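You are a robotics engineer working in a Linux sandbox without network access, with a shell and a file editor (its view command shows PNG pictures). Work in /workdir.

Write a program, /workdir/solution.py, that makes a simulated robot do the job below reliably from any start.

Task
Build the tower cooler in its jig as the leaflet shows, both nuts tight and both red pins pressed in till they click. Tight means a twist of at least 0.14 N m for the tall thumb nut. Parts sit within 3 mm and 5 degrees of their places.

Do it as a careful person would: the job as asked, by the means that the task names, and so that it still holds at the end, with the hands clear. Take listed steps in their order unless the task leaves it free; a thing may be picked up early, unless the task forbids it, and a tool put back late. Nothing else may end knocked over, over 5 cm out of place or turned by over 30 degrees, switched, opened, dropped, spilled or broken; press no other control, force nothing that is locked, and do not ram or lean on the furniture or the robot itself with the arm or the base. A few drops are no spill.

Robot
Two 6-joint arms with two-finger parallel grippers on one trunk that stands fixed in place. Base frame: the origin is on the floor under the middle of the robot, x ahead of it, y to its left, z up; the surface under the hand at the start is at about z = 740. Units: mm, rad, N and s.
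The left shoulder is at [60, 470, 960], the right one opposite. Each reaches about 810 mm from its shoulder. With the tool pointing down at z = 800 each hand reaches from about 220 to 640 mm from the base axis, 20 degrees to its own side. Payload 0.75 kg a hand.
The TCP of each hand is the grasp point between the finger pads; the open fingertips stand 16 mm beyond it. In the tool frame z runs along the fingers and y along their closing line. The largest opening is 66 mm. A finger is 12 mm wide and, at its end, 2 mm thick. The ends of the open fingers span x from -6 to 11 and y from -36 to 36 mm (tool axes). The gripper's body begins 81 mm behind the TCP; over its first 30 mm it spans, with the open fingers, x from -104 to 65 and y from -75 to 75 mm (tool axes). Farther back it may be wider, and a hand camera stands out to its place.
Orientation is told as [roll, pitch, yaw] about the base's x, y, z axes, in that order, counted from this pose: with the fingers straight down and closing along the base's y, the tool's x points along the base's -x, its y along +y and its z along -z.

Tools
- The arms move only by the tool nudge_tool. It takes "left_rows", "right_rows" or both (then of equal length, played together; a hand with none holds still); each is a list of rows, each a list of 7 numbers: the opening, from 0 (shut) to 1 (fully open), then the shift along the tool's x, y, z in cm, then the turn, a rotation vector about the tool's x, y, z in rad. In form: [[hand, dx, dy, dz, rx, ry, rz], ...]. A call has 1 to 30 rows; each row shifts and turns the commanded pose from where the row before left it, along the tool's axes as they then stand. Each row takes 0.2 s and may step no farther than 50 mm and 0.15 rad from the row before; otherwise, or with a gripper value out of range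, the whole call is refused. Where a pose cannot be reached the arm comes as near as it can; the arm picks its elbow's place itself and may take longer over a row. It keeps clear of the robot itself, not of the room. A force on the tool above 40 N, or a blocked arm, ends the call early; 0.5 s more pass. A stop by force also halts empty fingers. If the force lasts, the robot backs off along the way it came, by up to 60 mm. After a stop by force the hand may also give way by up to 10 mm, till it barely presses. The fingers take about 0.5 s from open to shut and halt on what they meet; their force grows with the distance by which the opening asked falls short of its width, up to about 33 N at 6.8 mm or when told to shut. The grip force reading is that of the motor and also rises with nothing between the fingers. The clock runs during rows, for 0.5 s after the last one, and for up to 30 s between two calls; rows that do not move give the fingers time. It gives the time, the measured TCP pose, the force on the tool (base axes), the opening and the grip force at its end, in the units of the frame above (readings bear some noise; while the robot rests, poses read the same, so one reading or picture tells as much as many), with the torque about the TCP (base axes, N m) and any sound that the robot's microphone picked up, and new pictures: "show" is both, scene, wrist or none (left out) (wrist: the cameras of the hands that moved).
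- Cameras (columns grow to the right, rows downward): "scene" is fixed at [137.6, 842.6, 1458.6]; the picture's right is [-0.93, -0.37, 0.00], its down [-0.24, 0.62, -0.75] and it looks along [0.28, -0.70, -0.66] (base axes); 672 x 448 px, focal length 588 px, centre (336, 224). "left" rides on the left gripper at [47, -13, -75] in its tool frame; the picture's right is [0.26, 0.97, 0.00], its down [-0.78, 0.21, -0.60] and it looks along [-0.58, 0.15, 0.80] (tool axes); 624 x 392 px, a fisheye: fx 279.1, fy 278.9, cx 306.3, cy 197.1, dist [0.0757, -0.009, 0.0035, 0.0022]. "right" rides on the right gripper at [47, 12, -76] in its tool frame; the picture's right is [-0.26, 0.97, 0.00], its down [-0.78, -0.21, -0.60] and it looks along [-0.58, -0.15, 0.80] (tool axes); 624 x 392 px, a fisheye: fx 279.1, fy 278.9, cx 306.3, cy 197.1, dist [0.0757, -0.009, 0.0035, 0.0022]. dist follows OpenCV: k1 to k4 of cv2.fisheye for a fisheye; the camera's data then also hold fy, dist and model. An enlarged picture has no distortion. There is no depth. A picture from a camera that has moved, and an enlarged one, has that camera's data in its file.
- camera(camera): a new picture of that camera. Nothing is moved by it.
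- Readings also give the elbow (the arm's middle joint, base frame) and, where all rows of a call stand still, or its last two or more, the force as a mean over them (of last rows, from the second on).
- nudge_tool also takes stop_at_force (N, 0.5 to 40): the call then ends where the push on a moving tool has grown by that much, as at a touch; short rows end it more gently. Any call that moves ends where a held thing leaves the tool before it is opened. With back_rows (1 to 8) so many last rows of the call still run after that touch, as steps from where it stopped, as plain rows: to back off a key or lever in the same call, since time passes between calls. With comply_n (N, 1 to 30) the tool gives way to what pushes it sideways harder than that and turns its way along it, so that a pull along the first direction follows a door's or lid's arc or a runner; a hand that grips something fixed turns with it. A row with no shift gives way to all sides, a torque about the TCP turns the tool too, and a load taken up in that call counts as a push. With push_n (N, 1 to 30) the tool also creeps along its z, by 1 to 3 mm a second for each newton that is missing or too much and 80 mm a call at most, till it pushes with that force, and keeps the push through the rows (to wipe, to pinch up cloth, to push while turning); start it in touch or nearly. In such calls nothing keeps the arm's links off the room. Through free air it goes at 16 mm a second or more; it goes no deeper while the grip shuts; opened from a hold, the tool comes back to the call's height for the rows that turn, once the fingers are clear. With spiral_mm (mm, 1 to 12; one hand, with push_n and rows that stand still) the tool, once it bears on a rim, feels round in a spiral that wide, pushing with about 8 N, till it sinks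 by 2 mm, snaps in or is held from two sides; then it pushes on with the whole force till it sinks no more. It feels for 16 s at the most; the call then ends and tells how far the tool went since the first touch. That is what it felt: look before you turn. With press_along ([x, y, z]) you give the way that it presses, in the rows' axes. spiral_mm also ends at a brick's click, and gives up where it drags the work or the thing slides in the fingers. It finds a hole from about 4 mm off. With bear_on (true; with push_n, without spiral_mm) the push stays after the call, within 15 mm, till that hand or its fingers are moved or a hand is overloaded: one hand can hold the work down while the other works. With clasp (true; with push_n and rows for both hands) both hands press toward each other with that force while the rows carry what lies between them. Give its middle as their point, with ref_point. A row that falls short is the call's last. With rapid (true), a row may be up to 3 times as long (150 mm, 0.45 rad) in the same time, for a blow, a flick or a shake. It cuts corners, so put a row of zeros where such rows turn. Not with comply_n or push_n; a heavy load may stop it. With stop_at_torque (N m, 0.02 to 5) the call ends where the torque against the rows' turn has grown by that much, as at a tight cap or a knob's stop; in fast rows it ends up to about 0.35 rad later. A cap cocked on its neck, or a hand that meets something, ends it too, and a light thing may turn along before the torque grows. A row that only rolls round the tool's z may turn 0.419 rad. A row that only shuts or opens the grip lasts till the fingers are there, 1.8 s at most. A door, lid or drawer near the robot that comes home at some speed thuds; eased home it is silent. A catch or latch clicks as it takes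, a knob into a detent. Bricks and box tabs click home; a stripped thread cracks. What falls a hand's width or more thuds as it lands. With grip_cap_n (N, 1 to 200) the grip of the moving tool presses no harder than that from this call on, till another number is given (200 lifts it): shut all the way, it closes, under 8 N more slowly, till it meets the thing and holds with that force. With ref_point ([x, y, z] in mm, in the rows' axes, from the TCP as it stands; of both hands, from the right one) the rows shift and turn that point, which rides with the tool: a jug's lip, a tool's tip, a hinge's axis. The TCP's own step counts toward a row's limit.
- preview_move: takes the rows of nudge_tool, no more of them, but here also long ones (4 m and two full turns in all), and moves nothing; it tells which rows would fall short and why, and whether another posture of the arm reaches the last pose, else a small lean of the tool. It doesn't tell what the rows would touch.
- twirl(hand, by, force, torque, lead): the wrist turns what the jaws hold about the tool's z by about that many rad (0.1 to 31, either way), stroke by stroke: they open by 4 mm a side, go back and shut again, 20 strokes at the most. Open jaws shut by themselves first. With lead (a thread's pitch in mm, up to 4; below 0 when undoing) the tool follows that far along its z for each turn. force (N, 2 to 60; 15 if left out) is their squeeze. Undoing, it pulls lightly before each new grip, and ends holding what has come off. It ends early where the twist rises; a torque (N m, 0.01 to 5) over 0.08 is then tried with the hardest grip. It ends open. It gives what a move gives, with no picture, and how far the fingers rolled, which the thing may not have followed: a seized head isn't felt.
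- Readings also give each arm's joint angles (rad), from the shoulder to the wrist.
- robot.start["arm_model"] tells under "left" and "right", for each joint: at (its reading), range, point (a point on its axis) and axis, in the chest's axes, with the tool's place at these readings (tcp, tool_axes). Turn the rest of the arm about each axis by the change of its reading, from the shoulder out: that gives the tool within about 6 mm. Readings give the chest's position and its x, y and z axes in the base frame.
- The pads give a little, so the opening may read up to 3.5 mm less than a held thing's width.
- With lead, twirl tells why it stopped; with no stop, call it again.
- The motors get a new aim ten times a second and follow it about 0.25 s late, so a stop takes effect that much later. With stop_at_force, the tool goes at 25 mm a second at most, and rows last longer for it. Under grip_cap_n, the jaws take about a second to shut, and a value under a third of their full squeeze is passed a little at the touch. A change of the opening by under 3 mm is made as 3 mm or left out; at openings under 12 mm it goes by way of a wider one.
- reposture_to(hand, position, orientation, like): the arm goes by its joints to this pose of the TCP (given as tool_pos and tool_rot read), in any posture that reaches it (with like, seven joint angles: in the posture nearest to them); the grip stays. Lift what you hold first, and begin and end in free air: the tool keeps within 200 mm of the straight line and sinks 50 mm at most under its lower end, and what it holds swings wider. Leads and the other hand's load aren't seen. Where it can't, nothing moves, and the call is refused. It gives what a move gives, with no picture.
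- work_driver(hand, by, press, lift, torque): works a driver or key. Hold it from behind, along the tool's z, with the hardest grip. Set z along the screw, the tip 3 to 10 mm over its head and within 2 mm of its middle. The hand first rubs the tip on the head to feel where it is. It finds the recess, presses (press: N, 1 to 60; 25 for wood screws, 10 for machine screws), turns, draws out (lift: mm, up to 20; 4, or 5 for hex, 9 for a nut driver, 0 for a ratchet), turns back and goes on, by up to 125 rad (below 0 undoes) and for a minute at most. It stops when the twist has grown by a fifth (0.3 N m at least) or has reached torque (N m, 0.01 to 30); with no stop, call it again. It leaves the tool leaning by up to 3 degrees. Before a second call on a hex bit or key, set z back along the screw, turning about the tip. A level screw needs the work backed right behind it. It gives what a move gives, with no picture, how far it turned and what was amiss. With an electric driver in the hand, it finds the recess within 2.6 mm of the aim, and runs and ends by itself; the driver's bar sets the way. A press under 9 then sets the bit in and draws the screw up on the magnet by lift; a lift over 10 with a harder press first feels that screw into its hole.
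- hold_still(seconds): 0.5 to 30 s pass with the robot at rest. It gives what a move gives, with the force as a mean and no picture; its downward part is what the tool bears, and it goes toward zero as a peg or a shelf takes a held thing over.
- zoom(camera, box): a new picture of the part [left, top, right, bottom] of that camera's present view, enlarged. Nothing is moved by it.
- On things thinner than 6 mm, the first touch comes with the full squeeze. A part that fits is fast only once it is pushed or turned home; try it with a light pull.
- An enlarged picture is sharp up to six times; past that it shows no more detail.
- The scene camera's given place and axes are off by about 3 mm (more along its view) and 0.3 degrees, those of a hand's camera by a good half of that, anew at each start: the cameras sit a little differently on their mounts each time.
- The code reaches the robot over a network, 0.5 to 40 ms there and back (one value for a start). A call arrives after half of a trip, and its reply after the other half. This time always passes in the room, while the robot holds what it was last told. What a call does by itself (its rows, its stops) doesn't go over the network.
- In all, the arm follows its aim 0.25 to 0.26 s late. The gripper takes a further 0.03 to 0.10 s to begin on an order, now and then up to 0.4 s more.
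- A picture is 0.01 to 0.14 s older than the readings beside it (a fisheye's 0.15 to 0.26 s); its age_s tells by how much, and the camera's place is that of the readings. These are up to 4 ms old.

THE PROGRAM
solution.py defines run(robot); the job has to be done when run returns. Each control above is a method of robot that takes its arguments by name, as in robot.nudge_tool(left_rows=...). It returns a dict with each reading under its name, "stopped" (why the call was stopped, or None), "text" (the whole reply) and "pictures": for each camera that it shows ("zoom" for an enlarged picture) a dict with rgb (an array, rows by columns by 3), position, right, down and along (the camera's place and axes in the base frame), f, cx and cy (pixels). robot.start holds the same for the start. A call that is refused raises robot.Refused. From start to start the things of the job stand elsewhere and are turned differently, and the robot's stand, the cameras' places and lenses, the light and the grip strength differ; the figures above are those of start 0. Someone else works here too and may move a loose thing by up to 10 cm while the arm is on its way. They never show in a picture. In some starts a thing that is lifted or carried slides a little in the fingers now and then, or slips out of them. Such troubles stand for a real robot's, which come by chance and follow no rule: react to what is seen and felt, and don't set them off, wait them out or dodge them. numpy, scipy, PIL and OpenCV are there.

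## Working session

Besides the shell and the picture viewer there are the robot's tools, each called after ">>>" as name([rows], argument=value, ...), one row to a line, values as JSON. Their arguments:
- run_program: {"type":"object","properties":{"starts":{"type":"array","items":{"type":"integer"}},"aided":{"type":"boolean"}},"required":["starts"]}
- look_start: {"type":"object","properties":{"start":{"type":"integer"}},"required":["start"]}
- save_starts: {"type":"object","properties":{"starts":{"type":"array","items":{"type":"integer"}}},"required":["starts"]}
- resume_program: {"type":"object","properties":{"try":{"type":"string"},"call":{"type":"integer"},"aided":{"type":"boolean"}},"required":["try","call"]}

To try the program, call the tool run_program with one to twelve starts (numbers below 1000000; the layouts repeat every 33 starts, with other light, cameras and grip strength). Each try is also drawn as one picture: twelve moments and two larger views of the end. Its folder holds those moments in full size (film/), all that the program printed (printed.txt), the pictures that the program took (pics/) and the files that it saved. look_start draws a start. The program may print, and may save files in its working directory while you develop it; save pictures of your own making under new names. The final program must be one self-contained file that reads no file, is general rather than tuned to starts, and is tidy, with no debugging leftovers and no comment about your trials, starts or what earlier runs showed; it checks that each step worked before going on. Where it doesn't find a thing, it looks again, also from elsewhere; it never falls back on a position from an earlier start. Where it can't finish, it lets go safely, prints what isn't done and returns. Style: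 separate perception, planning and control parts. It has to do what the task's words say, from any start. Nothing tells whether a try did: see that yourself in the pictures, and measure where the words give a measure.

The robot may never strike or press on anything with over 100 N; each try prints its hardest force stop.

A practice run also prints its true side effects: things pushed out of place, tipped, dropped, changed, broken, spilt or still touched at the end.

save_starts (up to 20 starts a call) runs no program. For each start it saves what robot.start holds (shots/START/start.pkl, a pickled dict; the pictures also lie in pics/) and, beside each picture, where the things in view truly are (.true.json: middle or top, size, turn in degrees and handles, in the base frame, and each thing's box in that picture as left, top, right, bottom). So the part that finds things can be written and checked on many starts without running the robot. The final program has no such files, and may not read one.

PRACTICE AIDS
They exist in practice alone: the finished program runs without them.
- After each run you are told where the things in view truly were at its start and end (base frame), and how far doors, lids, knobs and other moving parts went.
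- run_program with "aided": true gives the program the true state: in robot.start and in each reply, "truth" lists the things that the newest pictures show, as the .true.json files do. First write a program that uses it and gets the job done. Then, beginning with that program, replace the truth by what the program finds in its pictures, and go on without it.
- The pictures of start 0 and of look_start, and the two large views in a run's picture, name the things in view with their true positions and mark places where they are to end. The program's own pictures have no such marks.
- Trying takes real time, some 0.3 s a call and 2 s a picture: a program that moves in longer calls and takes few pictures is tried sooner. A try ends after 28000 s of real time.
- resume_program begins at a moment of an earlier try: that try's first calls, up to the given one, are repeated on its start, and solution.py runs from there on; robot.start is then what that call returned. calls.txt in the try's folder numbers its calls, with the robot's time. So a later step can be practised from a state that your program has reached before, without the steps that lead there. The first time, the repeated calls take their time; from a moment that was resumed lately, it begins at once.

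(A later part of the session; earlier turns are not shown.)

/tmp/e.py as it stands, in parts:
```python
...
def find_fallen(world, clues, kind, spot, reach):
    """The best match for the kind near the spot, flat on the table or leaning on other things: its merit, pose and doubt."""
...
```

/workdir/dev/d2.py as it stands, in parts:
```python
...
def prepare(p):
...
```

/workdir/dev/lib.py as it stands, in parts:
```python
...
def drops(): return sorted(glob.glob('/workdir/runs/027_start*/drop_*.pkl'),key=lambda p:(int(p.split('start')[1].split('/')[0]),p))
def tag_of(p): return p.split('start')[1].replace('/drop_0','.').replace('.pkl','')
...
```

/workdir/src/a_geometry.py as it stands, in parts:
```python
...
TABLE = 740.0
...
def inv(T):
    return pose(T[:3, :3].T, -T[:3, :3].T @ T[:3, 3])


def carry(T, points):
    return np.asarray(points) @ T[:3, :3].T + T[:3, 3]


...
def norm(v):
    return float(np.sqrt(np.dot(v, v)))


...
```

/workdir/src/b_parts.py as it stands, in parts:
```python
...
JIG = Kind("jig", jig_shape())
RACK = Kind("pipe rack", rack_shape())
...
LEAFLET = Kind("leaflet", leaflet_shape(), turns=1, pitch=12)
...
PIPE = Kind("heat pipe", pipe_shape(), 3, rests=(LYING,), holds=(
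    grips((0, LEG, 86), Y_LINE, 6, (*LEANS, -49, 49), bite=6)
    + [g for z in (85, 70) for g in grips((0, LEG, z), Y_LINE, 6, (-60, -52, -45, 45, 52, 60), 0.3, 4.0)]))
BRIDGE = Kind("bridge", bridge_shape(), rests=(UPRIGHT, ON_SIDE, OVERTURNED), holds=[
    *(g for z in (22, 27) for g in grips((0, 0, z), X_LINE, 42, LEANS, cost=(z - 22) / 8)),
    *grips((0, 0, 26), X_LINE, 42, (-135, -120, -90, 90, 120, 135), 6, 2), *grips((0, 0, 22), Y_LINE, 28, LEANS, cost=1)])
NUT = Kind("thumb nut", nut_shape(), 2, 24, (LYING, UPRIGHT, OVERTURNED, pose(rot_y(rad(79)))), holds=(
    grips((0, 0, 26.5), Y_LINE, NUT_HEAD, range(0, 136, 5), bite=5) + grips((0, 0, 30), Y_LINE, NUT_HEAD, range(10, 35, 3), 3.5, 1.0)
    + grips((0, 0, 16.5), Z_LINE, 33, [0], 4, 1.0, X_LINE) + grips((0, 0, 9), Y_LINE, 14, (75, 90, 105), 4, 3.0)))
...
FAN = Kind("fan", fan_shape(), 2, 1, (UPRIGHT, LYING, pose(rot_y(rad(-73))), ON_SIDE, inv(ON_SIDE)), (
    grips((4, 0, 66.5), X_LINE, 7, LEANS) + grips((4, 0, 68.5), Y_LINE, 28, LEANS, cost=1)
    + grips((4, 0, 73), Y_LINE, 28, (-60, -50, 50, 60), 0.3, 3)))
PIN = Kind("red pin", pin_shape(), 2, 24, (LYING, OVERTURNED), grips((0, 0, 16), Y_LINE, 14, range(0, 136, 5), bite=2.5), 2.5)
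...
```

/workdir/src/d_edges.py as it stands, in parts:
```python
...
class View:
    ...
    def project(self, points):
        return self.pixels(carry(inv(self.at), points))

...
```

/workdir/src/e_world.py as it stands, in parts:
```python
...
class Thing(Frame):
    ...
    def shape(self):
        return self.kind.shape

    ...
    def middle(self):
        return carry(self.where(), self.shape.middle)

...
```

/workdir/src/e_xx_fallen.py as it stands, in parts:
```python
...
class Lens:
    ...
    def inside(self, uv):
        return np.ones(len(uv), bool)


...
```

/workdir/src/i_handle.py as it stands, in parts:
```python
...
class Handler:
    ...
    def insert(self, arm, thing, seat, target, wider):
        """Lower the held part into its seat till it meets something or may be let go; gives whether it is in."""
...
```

```bash
cd /workdir; cat dev/x_dbg.py dev/x_run1.py dev/x_drop.py dev/build.py dev/d2.py dev/ed.py; sed -n 1,200p dev/lib.py
```

```text
import pickle, time, os, sys, traceback
np.set_printoptions(precision=2,suppress=True,linewidth=200)
_LOG=[None]; _ST=dict(calls=0,t=0.0,views=0,job=None,t0=time.time())
def debug(*a):
    if _LOG[0] is None: _LOG[0]=open('log.txt','w',buffering=1)
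    print('[%d %.0f]'%(_ST['calls'],_ST['t']),*a,file=_LOG[0])
def show(d): return np.r_[d[:3],np.degrees(d[3:])].round(1)
def debug_view(world,v,tag):
    im=(255*(v.rgb/255.)**.7).astype('u1'); shown=[]
    for t in world.things:
        if t.kind is LEAFLET or (isinstance(t.parent,Hand) and t.parent is not v.hand): continue
        T=world.expect(v,t)[0]
        m=carry(T,t.shape.middle)
        if m[2]<0 or np.abs(v.pixels(m)-312).max()>312+t.shape.radius*v.f/max(m[2],20): continue
        shown.append((t.kind.name,T,'held' if t.parent is v.hand else t.parent and t.parent.kind.name))
        P,uv,n=edge_samples(v,t.shape,T,world.in_front(v,t.shape,T,(t,)),count=500,pitch=5)
        for x,y in uv.round().astype(int): im[y:y+2,x:x+1]=(0,255,0) if t.parent is v.hand else (255,0,255)
    cv2.putText(im,'%d %s'%(_ST['calls'],tag),(4,16),0,.6,(255,255,0),2)
    os.makedirs('ov',exist_ok=True); _ST['views']+=1
    cv2.imwrite('ov/%04d_%s%d.jpg'%(_ST['calls'],tag,_ST['views']%10),im[...,::-1],[1,92])
    os.makedirs('raw',exist_ok=True)
    pickle.dump(dict(jpg=cv2.imencode('.jpg',v.rgb[...,::-1],[1,95])[1],f=v.f,centre=v.centre,at=v.at,things=shown,screens=[T for _,T,_ in v.screens],hand=v.hand.name,mount=v.hand.mount.T),open('raw/%04d_%s%d.pkl'%(_ST['calls'],tag,_ST['views']%10),'wb'))
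class Spy:
    def __init__(self,robot): self.r=robot; self.start=robot.start; self.Refused=robot.Refused
    def __getattr__(self,name):
        def call(**k):
            out=getattr(self.r,name)(**k); _ST['calls']+=1; _ST['t']=out.get('t',_ST['t']); _ST['last']=out
            extra={a:b for a,b in out.items() if not a.startswith(('left_','right_','chest')) and a not in('t','text','pictures','truth','stopped') and 'joints allow' not in a and 'times; it' not in a and 'so far' not in a}
            if extra: debug('EXTRA',name,extra)
            if out.get('stopped'): debug('STOPPED',name,out['stopped'])
            return out
        return call
_KINDS={k.name:k for k in FIXTURES+PARTS}
class _P(pickle.Pickler):
    def persistent_id(self,o):
        if isinstance(o,Spy): return ('robot',)
        if isinstance(o,Kind): return ('kind',o.name)
        if isinstance(o,type) and o.__name__ in globals() and globals()[o.__name__] is o and o.__module__==Kind.__module__: return ('class',o.__name__)
        for k in _KINDS.values():
            if o is k.shape: return ('shape',k.name)
    def reducer_override(self,o):
        c=type(o)
        if not isinstance(o,type) and c.__module__==Kind.__module__ and c is not Kind and hasattr(o,'__dict__') and not callable(o):
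            return object.__new__,(c,),o.__dict__
        return NotImplemented
def save_state(job,name):
    for a in job.arms: a.reply={k:v for k,v in a.reply.items() if k not in('pictures','truth','arm_model')}
    job.trouble=None
    with open(name,'wb') as f: _P(f).dump((job,_ST['calls']))
def load_state(name,robot):
    class U(pickle.Unpickler):
        def persistent_load(self,p): return robot if p[0]=='robot' else _KINDS[p[1]] if p[0]=='kind' else _KINDS[p[1]].shape if p[0]=='shape' else globals()[p[1]]
    job,_ST['calls']=U(open(name,'rb')).load()
    for h in job.world.hands: h.chain.offset=h.offset
    return job
def checkpoint(job):
    n=19-len(job.to_do); save_state(job,'ck_%02d.pkl'%n); debug('CHECKPOINT',n,'call',_ST['calls'],'cpu %.0f'%time.process_time(),'wall %.0f'%(time.time()-_ST['t0']))

_ARM=[]
def debug_arm(a):
    _ARM.append((_ST['calls'],a.name,a.command.copy(),a.goal.copy(),a.hand.reading.copy(),a.heading.copy(),a.trailing(a.goal),a.reply[a.name+'_force'],a.reply[a.name+'_torque'],a.hand.load and a.hand.load.kind.name))
def upgrade(job):
    new=leaflet_steps(); n=19-len(job.to_do)
    job.tower.parts={next(q for q in new if q.kind is s.kind and norm((q.home-s.home)[:3,3])<2):t for s,t in job.tower.parts.items()}
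    job.to_do,job.done,job.seat,job.trouble=new[n:],new[:n],None,None
    for t in job.world.things: t.__dict__.setdefault('tints',[]); t.__dict__.setdefault('thread',None)
    for a in job.arms: a.clicks=0
def begin(robot):
    """A fresh job, or the one named in resume.txt when the robot's clock has run."""
    if robot.start.get('t',0)>1:
        job=load_state(open('/workdir/resume.txt').read().strip(),robot); debug('RESUMED',len(job.to_do)); upgrade(job)
        for a in job.arms: a.reply=dict(a.reply,**robot.start)
        if not hasattr(job,'scene_lens'): job.scene_lens=pickle.load(open('/workdir/shots/%s/start.pkl'%open('/workdir/resume.txt').read().split('start')[1].split('/')[0],'rb'))['pictures']['scene']
        return job,False
    job=Job(robot); job.scene_lens={k:v for k,v in robot.start['pictures']['scene'].items() if k!='rgb'}
    return job,True
def finish():
    pickle.dump(_ARM,open('arm.pkl','wb'))

def peek(job,tag,point,radius=60):
    import json
    lens=job.scene_lens
    C=camera_pose(lens); m=carry(inv(C),point); uv=m[:2]/m[2]*lens['f']+(lens['cx'],lens['cy']); h=radius*lens['f']/m[2]
    im=job.robot.zoom(camera='scene',box=[float(v) for v in (uv[0]-h,uv[1]-h,uv[0]+h,uv[1]+h)])['pictures']['zoom']['rgb']
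    im=(255*(im/255.)**.8).astype('u1'); cv2.putText(im,'%d %s'%(_ST['calls'],tag),(4,16),0,.6,(255,255,0),2)
    os.makedirs('ov',exist_ok=True); cv2.imwrite('ov/%04d_peek.jpg'%_ST['calls'],im[...,::-1],[1,92])
def run(robot):
    robot=Spy(robot); job,fresh=begin(robot)
    try:
        if fresh:
            job.prepare()
            for h in job.world.hands: debug(h.name,np.degrees(h.offset.value),show(gap(h.given_mount,h.mount.T)))
        while job.to_do:
            checkpoint(job)
            job.advance()
            peek(job,'done',job.tower.jig.T[:3,3]+(0,0,70),110)
        checkpoint(job)
    except Exception as e:
        debug(traceback.format_exc()); print(repr(e), 'at step', 19-len(job.to_do))
    try: job.withdraw()
    except Exception as e: debug(traceback.format_exc()); print(repr(e))
    finish()
DROP=dict(at=None,n=0)
_play=Arm.play
def _dropping_play(self,rows,**o):
    load=self.hand.load
    if load and self.holds() and DROP['at'] and not o and len(rows)>4:
        run=np.cumsum([10*norm(np.array(r[1:4])) for r in rows])
        if run[-1]>DROP['at'] and run[-1]>100:
            k=int(np.searchsorted(run,DROP['at'])); DROP['at']=None
            rows=[list(r) for r in rows[:k+2]][:30]
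            for r in rows[k:]: r[0]=min(1,(self.hand.width+8)/66)
            self.take(self.robot.nudge_tool(**{self.name+'_rows':rows})); self.trim[:]=0
            self.reposture(self.hand.reading); self.gripped=None; DROP['n']+=1
            debug('DROPPED',load.kind,load.middle())
            raise Mishap(f"the {load.kind} slipped out of the {self.name} hand")
    return _play(self,rows,**o)
Arm.play=_dropping_play
def packed(v):
    return dict(jpg=cv2.imencode('.jpg',v.rgb[...,::-1],[1,95])[1],f=v.f,centre=v.centre,hand=v.hand.name,reading=v.reading,screens=[T for _,T,_ in v.screens],truth=_ST['last'].get('truth'))
"""build.py [driver.py]: concatenate src/*.py (and a dev driver) into solution.py"""
import glob, sys
text = ''.join(open(f).read() for f in sorted(glob.glob('/workdir/src/*.py')))
for f in sys.argv[1:]: text += '\n\n' + open('/workdir/dev/' + f).read()
compile(text, 'solution.py', 'exec')
open('/workdir/solution.py', 'w').write(text)
print(len(text.splitlines()), 'lines')
"""d2.py tags|all [k/n] : fallen search on the drop data"""
import sys; sys.path.insert(0,'/workdir/dev')
from lib import *
def prepare(p):
    job,views,kind,place=load_drop(p); world=job.world
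    T=truth_of(job,views,kind); c=[t for t in T if t['kind']==kind.name and t['miss']>8]; c.sort(key=lambda t:norm(t['p']-place))
    clues=[]
    for v in views[::-1]:
        f=Finder(world,v)
        for t in [t for t in world.things if t.parent is None and t.kind is not LEAFLET]:
            if f.bareness(t.shape,t.T,t) is not None:
                if t.kind in PARTS: world.loosen(t,on_table(t.T,2,2,0))
                world.observe(v,t,.45)
        world.aim_view(v); clues.append(Clues(world,v))
    return job,views,kind,place,c[0] if c else None,clues
if __name__=='__main__':
  ps=[p for p in drops() if 'all' in sys.argv or tag_of(p) in sys.argv]
  if '/' in sys.argv[-1]: k,n=map(int,sys.argv[-1].split('/')); ps=ps[k::n]
  os.makedirs('/tmp/d2',exist_ok=True)
  for p in ps:
    t0=time.time(); job,views,kind,place,truth,clues=prepare(p)
    if truth is None: continue
    rng=np.random.default_rng(1); spot=np.r_[truth['p'][:2]+rng.uniform(-22,22,2),TABLE+10]
    seen=[len(edge_samples(c.view,Shape().box(25,25,(0,5)).done(),inv(c.at)@shift(*truth['p']),count=3000)[0])*carry(inv(c.at),truth['p'])[2] for c in clues]
    clues=[clues[i] for i in np.argsort(seen)[::-1][:2]]
    found=find_fallen(job.world,clues,kind,spot,45); m,W,doubt=found[0][:3]; flat=np.trace(doubt[3:,3:])<.004
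    err=carry(W,kind.shape.middle)-truth['p']; tilt=np.degrees(np.arccos(W[2,2])); tt=truth['tilt'] if kind not in PACKS else min(truth['tilt'],180-truth['tilt'])
    ok=norm(err)<(12 if kind is FAN or 'start19' in p else 6) and abs(tilt-tt)<4
    nxt=next((f[0] for f in found if not alike(kind,f[1],W,6,rad(12))),0)
    print(tag_of(p),kind.name[:6],'ok ' if ok else 'BAD','%.2f next %.2f'%(m,nxt),'flat' if flat else 'free','err %.0f tilt %.0f/%d %.0fs'%(norm(err),tilt,tt,time.time()-t0),flush=True)
    ims=[]
    for c in clues:
        v=c.view; im=draw(gam(v.rgb,.7).copy(),v,kind.shape,inv(c.at)@W,c.things,col=(0,255,0)); uv=v.pixels(carry(inv(c.at),truth['p'])); r=int(max(kind.shape.radius*1.35,50)*v.f/carry(inv(c.at),truth['p'])[2])
        im=cv2.resize(cv2.getRectSubPix(im,(2*r,2*r),tuple(map(float,np.clip(uv,0,623)))),(236,236),interpolation=cv2.INTER_AREA); cv2.putText(im,'%s %.2f'%(tag_of(p),m),(2,12),0,.42,(255,255,0),1); ims.append(im)
    cv2.imwrite('/tmp/d2/%s.png'%tag_of(p),np.hstack(ims)[...,::-1])
def _p(path):
    return '/workdir/src/'+path+('' if path.endswith('.py') else '.py')
def sub(path, old, new):
    p=_p(path); s=open(p).read()
    assert s.count(old)==1,(s.count(old),old[:70]); open(p,'w').write(s.replace(old,new))
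def cut(path, start, end, new):
    """Replace from `start` up to (not including) `end`; end=None means to the end of the file."""
    p=_p(path); s=open(p).read()
    assert s.count(start)==1,(s.count(start),start); a=s.index(start); b=len(s) if end is None else s.index(end,a+1)
    open(p,'w').write(s[:a]+new+s[b:])
import glob, os, pickle, sys, time
os.environ['OPENBLAS_NUM_THREADS']='1'
for _f in sorted(glob.glob('/workdir/src/*.py')): exec(compile(open(_f).read(),_f,'exec'))
np.set_printoptions(precision=2,suppress=True,linewidth=200)
def mont(ims,n,fn,scale=1):
    H=max(i.shape[0] for i in ims); W=max(i.shape[1] for i in ims)
    ims=[np.pad(i,((0,H-i.shape[0]),(0,W-i.shape[1]),(0,0))) for i in ims]
    while len(ims)%n: ims.append(ims[0]*0)
    m=np.vstack([np.hstack(ims[i:i+n]) for i in range(0,len(ims),n)])
    if scale!=1: m=cv2.resize(m,None,fx=scale,fy=scale,interpolation=cv2.INTER_AREA if scale<1 else cv2.INTER_CUBIC)
    cv2.imwrite(fn,m[...,::-1])
def gam(im,g=0.6): return (255*(im/255.)**g).astype('u1')
def campose(p): 
    R=np.array([p['right'],p['down'],p['along']]).T; u,_,v=np.linalg.svd(R); return pose(u@v,p['position'])
def draw(im,view,shape,T,others=(),col=(255,0,255),k=1):
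    P,uv,n=edge_samples(view,shape,T,others,count=1500,pitch=4/k)
    for u in (uv+.5)*k-.5:
        x,y=int(round(u[0])),int(round(u[1])); im[y,x]=col
    return im
def load5(s): return pickle.load(open(f'/workdir/runs/005_start{s}/data.pkl','rb'))
DEBUG=[0]
def debug(*a):
    if DEBUG[0]: print(*a)
def mkview(world,rec):
    tag,h,reading,width,pic=rec[:5]
    hand=[x for x in world.hands if x.name==h][0]
    v=View(pic,None); v.hand,v.reading=hand,reading
    v.screens=[(shape,inv(hand.mount.T)@T,2.0) for shape,T in fingers_at(width)]
    world.aim_view(v); return v
def overlay(world,v,things=None):
    im=gam(v.rgb,.7).copy()
    for t in things or world.things:
        if isinstance(t.parent,Hand) and t.parent is not v.hand: continue
        T=world.expect(v,t)[0]
        try: draw(im,v,t.shape,T,world.in_front(v,t.shape,T,(t,)))
        except Exception as e: pass
    return im
def load_ck(path):
    g=globals(); src=open('/workdir/dev/x_dbg.py').read(); keep={k:g[k] for k in ('debug','debug_view','show') if k in g}
    exec(src,g); g.update(keep); return load_state(path,None)
def plot(panels,n=3,fn='/workdir/v/m.png',W=430,H=300):
    """panels: (title,[(xs,ys,colour[,line])...][,xlim,ylim])"""
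    ims=[]; C=dict(r=(220,0,0),g=(0,150,0),b=(0,0,230),k=(0,0,0),m=(200,0,200),o=(255,140,0),c=(0,170,170))
    for p in panels:
        im=np.full((H,W,3),255,'u1'); X=np.concatenate([np.asarray(s[0],float) for s in p[1]]); Y=np.concatenate([np.asarray(s[1],float) for s in p[1]])
        xl=p[2] if len(p)>2 and p[2] else (X.min(),X.max()+1e-9); yl=p[3] if len(p)>3 and p[3] else (Y.min(),Y.max()+1e-9)
        f=lambda x,y:(int(40+(x-xl[0])/(xl[1]-xl[0])*(W-50)),int(H-22-(y-yl[0])/(yl[1]-yl[0])*(H-42)))
        for lim,hor in((xl,0),(yl,1)):
            st=10**np.floor(np.log10((lim[1]-lim[0])/3)); st*=5 if (lim[1]-lim[0])/st>20 else 2 if (lim[1]-lim[0])/st>9 else 1
            for v in np.arange(np.ceil(lim[0]/st)*st,lim[1],st):
                a,b=(f(xl[0],v),f(xl[1],v)) if hor else (f(v,yl[0]),f(v,yl[1])); cv2.line(im,a,b,(225,225,225))
                cv2.putText(im,'%g'%round(v,6),(2,a[1]+4) if hor else (a[0]-10,H-6),0,.38,(0,0,0))
        for s in p[1]:
            pts=[f(x,y) for x,y in zip(s[0],s[1]) if np.isfinite(x+y)]
            for q in pts: cv2.circle(im,q,1 if len(pts)>150 else 2,C[s[2]],-1)
            if len(s)>3: cv2.polylines(im,[np.array(pts)],False,C[s[2]])
        cv2.putText(im,p[0],(50,14),0,.5,(0,0,0)); ims.append(im)
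    mont(ims,n,fn)
KINDS={k.name:k for k in FIXTURES+PARTS}
def load_raw(path):
    d=pickle.load(open(path,'rb')); c=d['centre']+.5
    v=View(dict(rgb=cv2.imdecode(d['jpg'],1)[...,::-1].copy(),f=d['f'],cx=c[0],cy=c[1]),d['at'])
    v.screens=[(s,T,2.0) for s,T in zip(FINGERS,d['screens'])]; v.things=[(KINDS[n],T,p) for n,T,p in d['things']]; v.mount=d['mount']
    return v
def load_drop(path):
    job=load_ck(path); views=[]
    for d in job.views:
        c=d['centre']+.5
        v=View(dict(rgb=cv2.imdecode(d['jpg'],1)[...,::-1].copy(),f=d['f'],cx=c[0],cy=c[1]),None)
        v.screens=[(s,T,2.0) for s,T in zip(FINGERS,d['screens'])]; v.reading=d['reading']; v.truth=d['truth']
        v.hand=[h for h in job.world.hands if h.name==d['hand']][0]; job.world.aim_view(v); views.append(v)
    return job,views,KINDS[job.lost[0]],job.lost[1]
def drops(): return sorted(glob.glob('/workdir/runs/027_start*/drop_*.pkl'),key=lambda p:(int(p.split('start')[1].split('/')[0]),p))
def tag_of(p): return p.split('start')[1].replace('/drop_0','.').replace('.pkl','')
TNAME={'grooved base':'base','u-shaped heat pipe':'heat pipe','clamp bridge':'bridge','copper fin pack':'copper pack','aluminium fin pack':'aluminium pack','top cover':'cover','clip-on fan':'fan','tall thumb nut':'thumb nut'}
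def truth_of(job,views,kind):
    """truth entries (gauge-corrected) of the kind that no known thing explains"""
    seen={}
    for v in views:
        for t in v.truth or []: seen[(t['name'],tuple(t['centre']))]=t
    T=list(seen.values()); ds=[]
    for t in T:
        same=[x for x in job.world.things if x.kind.name==TNAME.get(t['name'],t['name'])]
        t['near']=min([x.middle()-t['centre'] for x in same],key=norm,default=np.ones(3)*999)
        if norm(t['near'])<18: ds.append(t['near'])
    off=np.median(ds,axis=0) if ds else np.zeros(3)
    for t in T: t['p']=np.array(t['centre'])+off; t['kind']=TNAME.get(t['name'],t['name']); t['miss']=norm(t['near']-off)
    return T
```

```bash
cd /workdir/dev; cat x_drop1.py; cat > d3.py <<'E'
"""d3.py k/n : false-positive merits of the fallen search at known things"""
import sys; sys.path.insert(0,'/workdir/dev')
from d2 import *
k,n=map(int,sys.argv[-1].split('/'))
for i,p in enumerate(drops()[k::n]):
    job,views,kind,place,truth,clues=prepare(p)
    if truth is None: continue
    rng=np.random.default_rng(i)
    cands=[]
    for t in job.world.things:
        if t.kind is LEAFLET or isinstance(t.parent,Hand) or (t.parent and t.parent.kind is not JIG and t.parent.kind is not RACK): continue
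        if t.parent: continue
        m=t.middle()
        if norm(m[:2]-truth['p'][:2])<75+2*kind.shape.radius*.6: continue
        good=[c for c in clues if c.view.inside(c.view.project(m),70)and carry(inv(c.at),m)[2]>100]
        if len(good)>=2: cands.append((t,good[:2]))
    cands.sort(key=lambda c:rng.random()-(c[0].kind in(JIG,RACK))*.6)
    for t,cl in cands[:1]:
        kk=[kind,PIN,NUT,PIPE,FAN,BRIDGE][i%6]
        t0=time.time(); f=find_fallen(job.world,cl,kk,np.r_[t.middle()[:2],TABLE+10],45)
        print(tag_of(p),'seek',kk.name,'at',t.kind.name,'%.2f'%f[0][0],'off %.0f'%norm(carry(f[0][1],kk.shape.middle)[:2]-t.middle()[:2]),'%.0fs'%(time.time()-t0),flush=True)
E
(timeout 560 python3 d3.py 0/2 > /tmp/d3a.txt 2>&1 &); timeout 560 python3 d3.py 1/2 > /tmp/d3b.txt 2>&1; sleep 5; cat /tmp/d3a.txt /tmp/d3b.txt | awk '{print}' | sort -k3,4 | cut -c1-90
```

```text
def run(robot):
    robot=Spy(robot); job,fresh=begin(robot); world,scout=job.world,job.scout
    rng=np.random.default_rng(int(abs(robot.start['left_tool_pos'][0]*1000+robot.start['right_tool_pos'][1]*10)))
    job.persist(scout.survey,tries=4); job.tower=Tower(world); job.handler=handler=Handler(scout,job.planner,job.tower)
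    seats=leaflet_steps(); pool=[0,0,1,4,4,5,7,9,10,11,14,14,15,16,17]; used=[]
    for i in rng.permutation(pool):
        if DROP['n']>=7 or _ST['t']>520: break
        seat=seats[i]
        try:
            things=[t for t in job.loose(seat.kind) if abs(t.where()[2,2]-(1 if t.kind is PIPE else seat.kind.rests[0][2,2]))<.1 and t not in used]
            if not things: continue
            thing,move,direct=job.planner.choose(list(rng.permutation(np.array(things,object)))[:2],seat)
            if move is None: continue
            arm=scout.call(move.hand); handler.pick(arm,thing,move.grip)
            DROP['at']=float(rng.choice([95,110,130,200,280]))
            try:
                q=arm.chain.joints(shift(z=seat.entry+28 if direct else 25)@move.target@inv(thing.T))
                arm.travel(Room(world),q)
                DROP['at']=101; arm.line(shift(z=110)@arm.hand.where(),200)
                DROP['at']=None; raise Mishap('not dropped')
            except Mishap as m:
                DROP['at']=None
                if arm.holds(): raise
            place=thing.middle(); world.forget(thing); handler.rise_clear(arm)
            near=place*(1,1,0)+TABLE*UP; hand=scout.nearest_hand(near); views=[]; before=[]
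            for dist,radius,dis in ((300,185,steepness),(270,150,steepness),(250,150,lambda w:((np.arccos(min(w[2],1))-rad(32))/.25)**2)):
                v=scout.visit(hand,near,dist,radius,before or [hand.where()],dis)
                if v: before.append(hand.where()); views.append(v); job.__dict__.setdefault('views',[]).append(packed(v))
            job.lost=(thing.kind.name,place); save_state(job,'drop_%02d.pkl'%DROP['n']); job.views=[]
            old=list(world.things)
            for v in views[:2]: scout.scan(v)
            new=[t for t in world.things if t not in old]; used+=new
            debug('FOUND',[(t.kind,t.middle(),t.where()[2,:3]) for t in new])
        except (Mishap,Stuck,robot.Refused) as m:
            debug('TROUBLE',repr(m)); job.trouble=m
            try: job.recover()
            except Exception as e: debug(traceback.format_exc())
        except Exception as e: debug(traceback.format_exc())
    print(DROP['n'],'drops')
0.1 seek aluminium pack at jig 0.29 off 47 10s
15.4 seek aluminium pack at jig 0.20 off 55 10s
1.4 seek bridge at aluminium pack 0.17 off 27 13s
1.5 seek bridge at copper pack 0.09 off 35 12s
1.6 seek bridge at pipe rack 0.11 off 9 13s
13.3 seek bridge at pipe rack 0.09 off 30 6s
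15.2 seek bridge at aluminium pack 0.12 off 29 11s
3.2 seek bridge at thumb nut 0.09 off 79 10s
3.4 seek bridge at pipe rack 0.08 off 24 14s
8.1 seek bridge at copper pack 0.23 off 21 7s
9.5 seek bridge at thumb nut 0.17 off 50 15s
0.2 seek copper pack at fan 0.35 off 118 8s
13.5 seek copper pack at aluminium pack 0.46 off 0 10s
3.5 seek copper pack at jig 0.27 off 46 8s
1.2 seek fan at aluminium pack 0.25 off 60 13s
1.3 seek fan at aluminium pack 0.16 off 53 11s
1.7 seek fan at pin block 0.04 off 70 15s
13.2 seek fan at copper pack 0.19 off 46 14s
13.6 seek fan at base 0.19 off 44 14s
14.7 seek fan at fan 0.15 off 3 12s
19.4 seek fan at red pin 0.02 off 64 13s
7.5 seek fan at pipe rack 0.08 off 65 22s
7.6 seek fan at thumb nut 0.01 off 28 18s
8.3 seek fan at red pin 0.02 off 102 15s
9.3 seek fan at jig 0.10 off 64 20s
9.4 seek fan at bridge 0.27 off 33 16s
0.7 seek heat pipe at jig 0.13 off 30 10s
1.1 seek heat pipe at jig 0.23 off 34 12s
12.7 seek heat pipe at bridge 0.17 off 7 10s
14.4 seek heat pipe at thumb nut 0.13 off 62 10s
14.5 seek heat pipe at fan 0.09 off 9 7s
19.2 seek heat pipe at jig 0.09 off 40 8s
19.3 seek heat pipe at aluminium pack 0.04 off 21 11s
2.5 seek heat pipe at bridge 0.45 off 66 10s
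2.6 seek heat pipe at jig 0.34 off 32 12s
7.3 seek heat pipe at jig 0.18 off 45 11s
7.4 seek heat pipe at base 0.10 off 129 7s
9.1 seek heat pipe at pipe rack 0.24 off 16 16s
9.2 seek heat pipe at pin block 0.11 off 25 13s
0.3 seek red pin at thumb nut 0.31 off 13 6s
0.4 seek red pin at pipe rack 0.24 off 53 2s
12.2 seek red pin at jig 0.22 off 20 5s
12.3 seek red pin at thumb nut 0.31 off 56 3s
13.7 seek red pin at base 0.25 off 67 5s
14.1 seek red pin at fan 0.23 off 127 2s
15.5 seek red pin at aluminium pack 0.14 off 37 3s
15.6 seek red pin at pipe rack 0.28 off 41 5s
2.1 seek red pin at aluminium pack 0.20 off 49 4s
2.2 seek red pin at aluminium pack 0.35 off 125 4s
3.6 seek red pin at jig 0.26 off 74 5s
3.7 seek red pin at jig 0.26 off 61 5s
8.4 seek red pin at copper pack 0.33 off 69 4s
8.5 seek red pin at copper pack 0.30 off 63 3s
0.6 seek thumb nut at heat pipe 0.25 off 40 2s
14.3 seek thumb nut at jig 0.23 off 48 8s
15.7 seek thumb nut at aluminium pack 0.16 off 43 3s
19.1 seek thumb nut at aluminium pack 0.17 off 43 4s
2.3 seek thumb nut at aluminium pack 0.17 off 35 2s
2.4 seek thumb nut at jig 0.31 off 99 7s
7.1 seek thumb nut at cover 0.12 off 29 6s
7.2 seek thumb nut at base 0.27 off 46 2s
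8.6 seek thumb nut at red pin 0.35 off 50 6s
```

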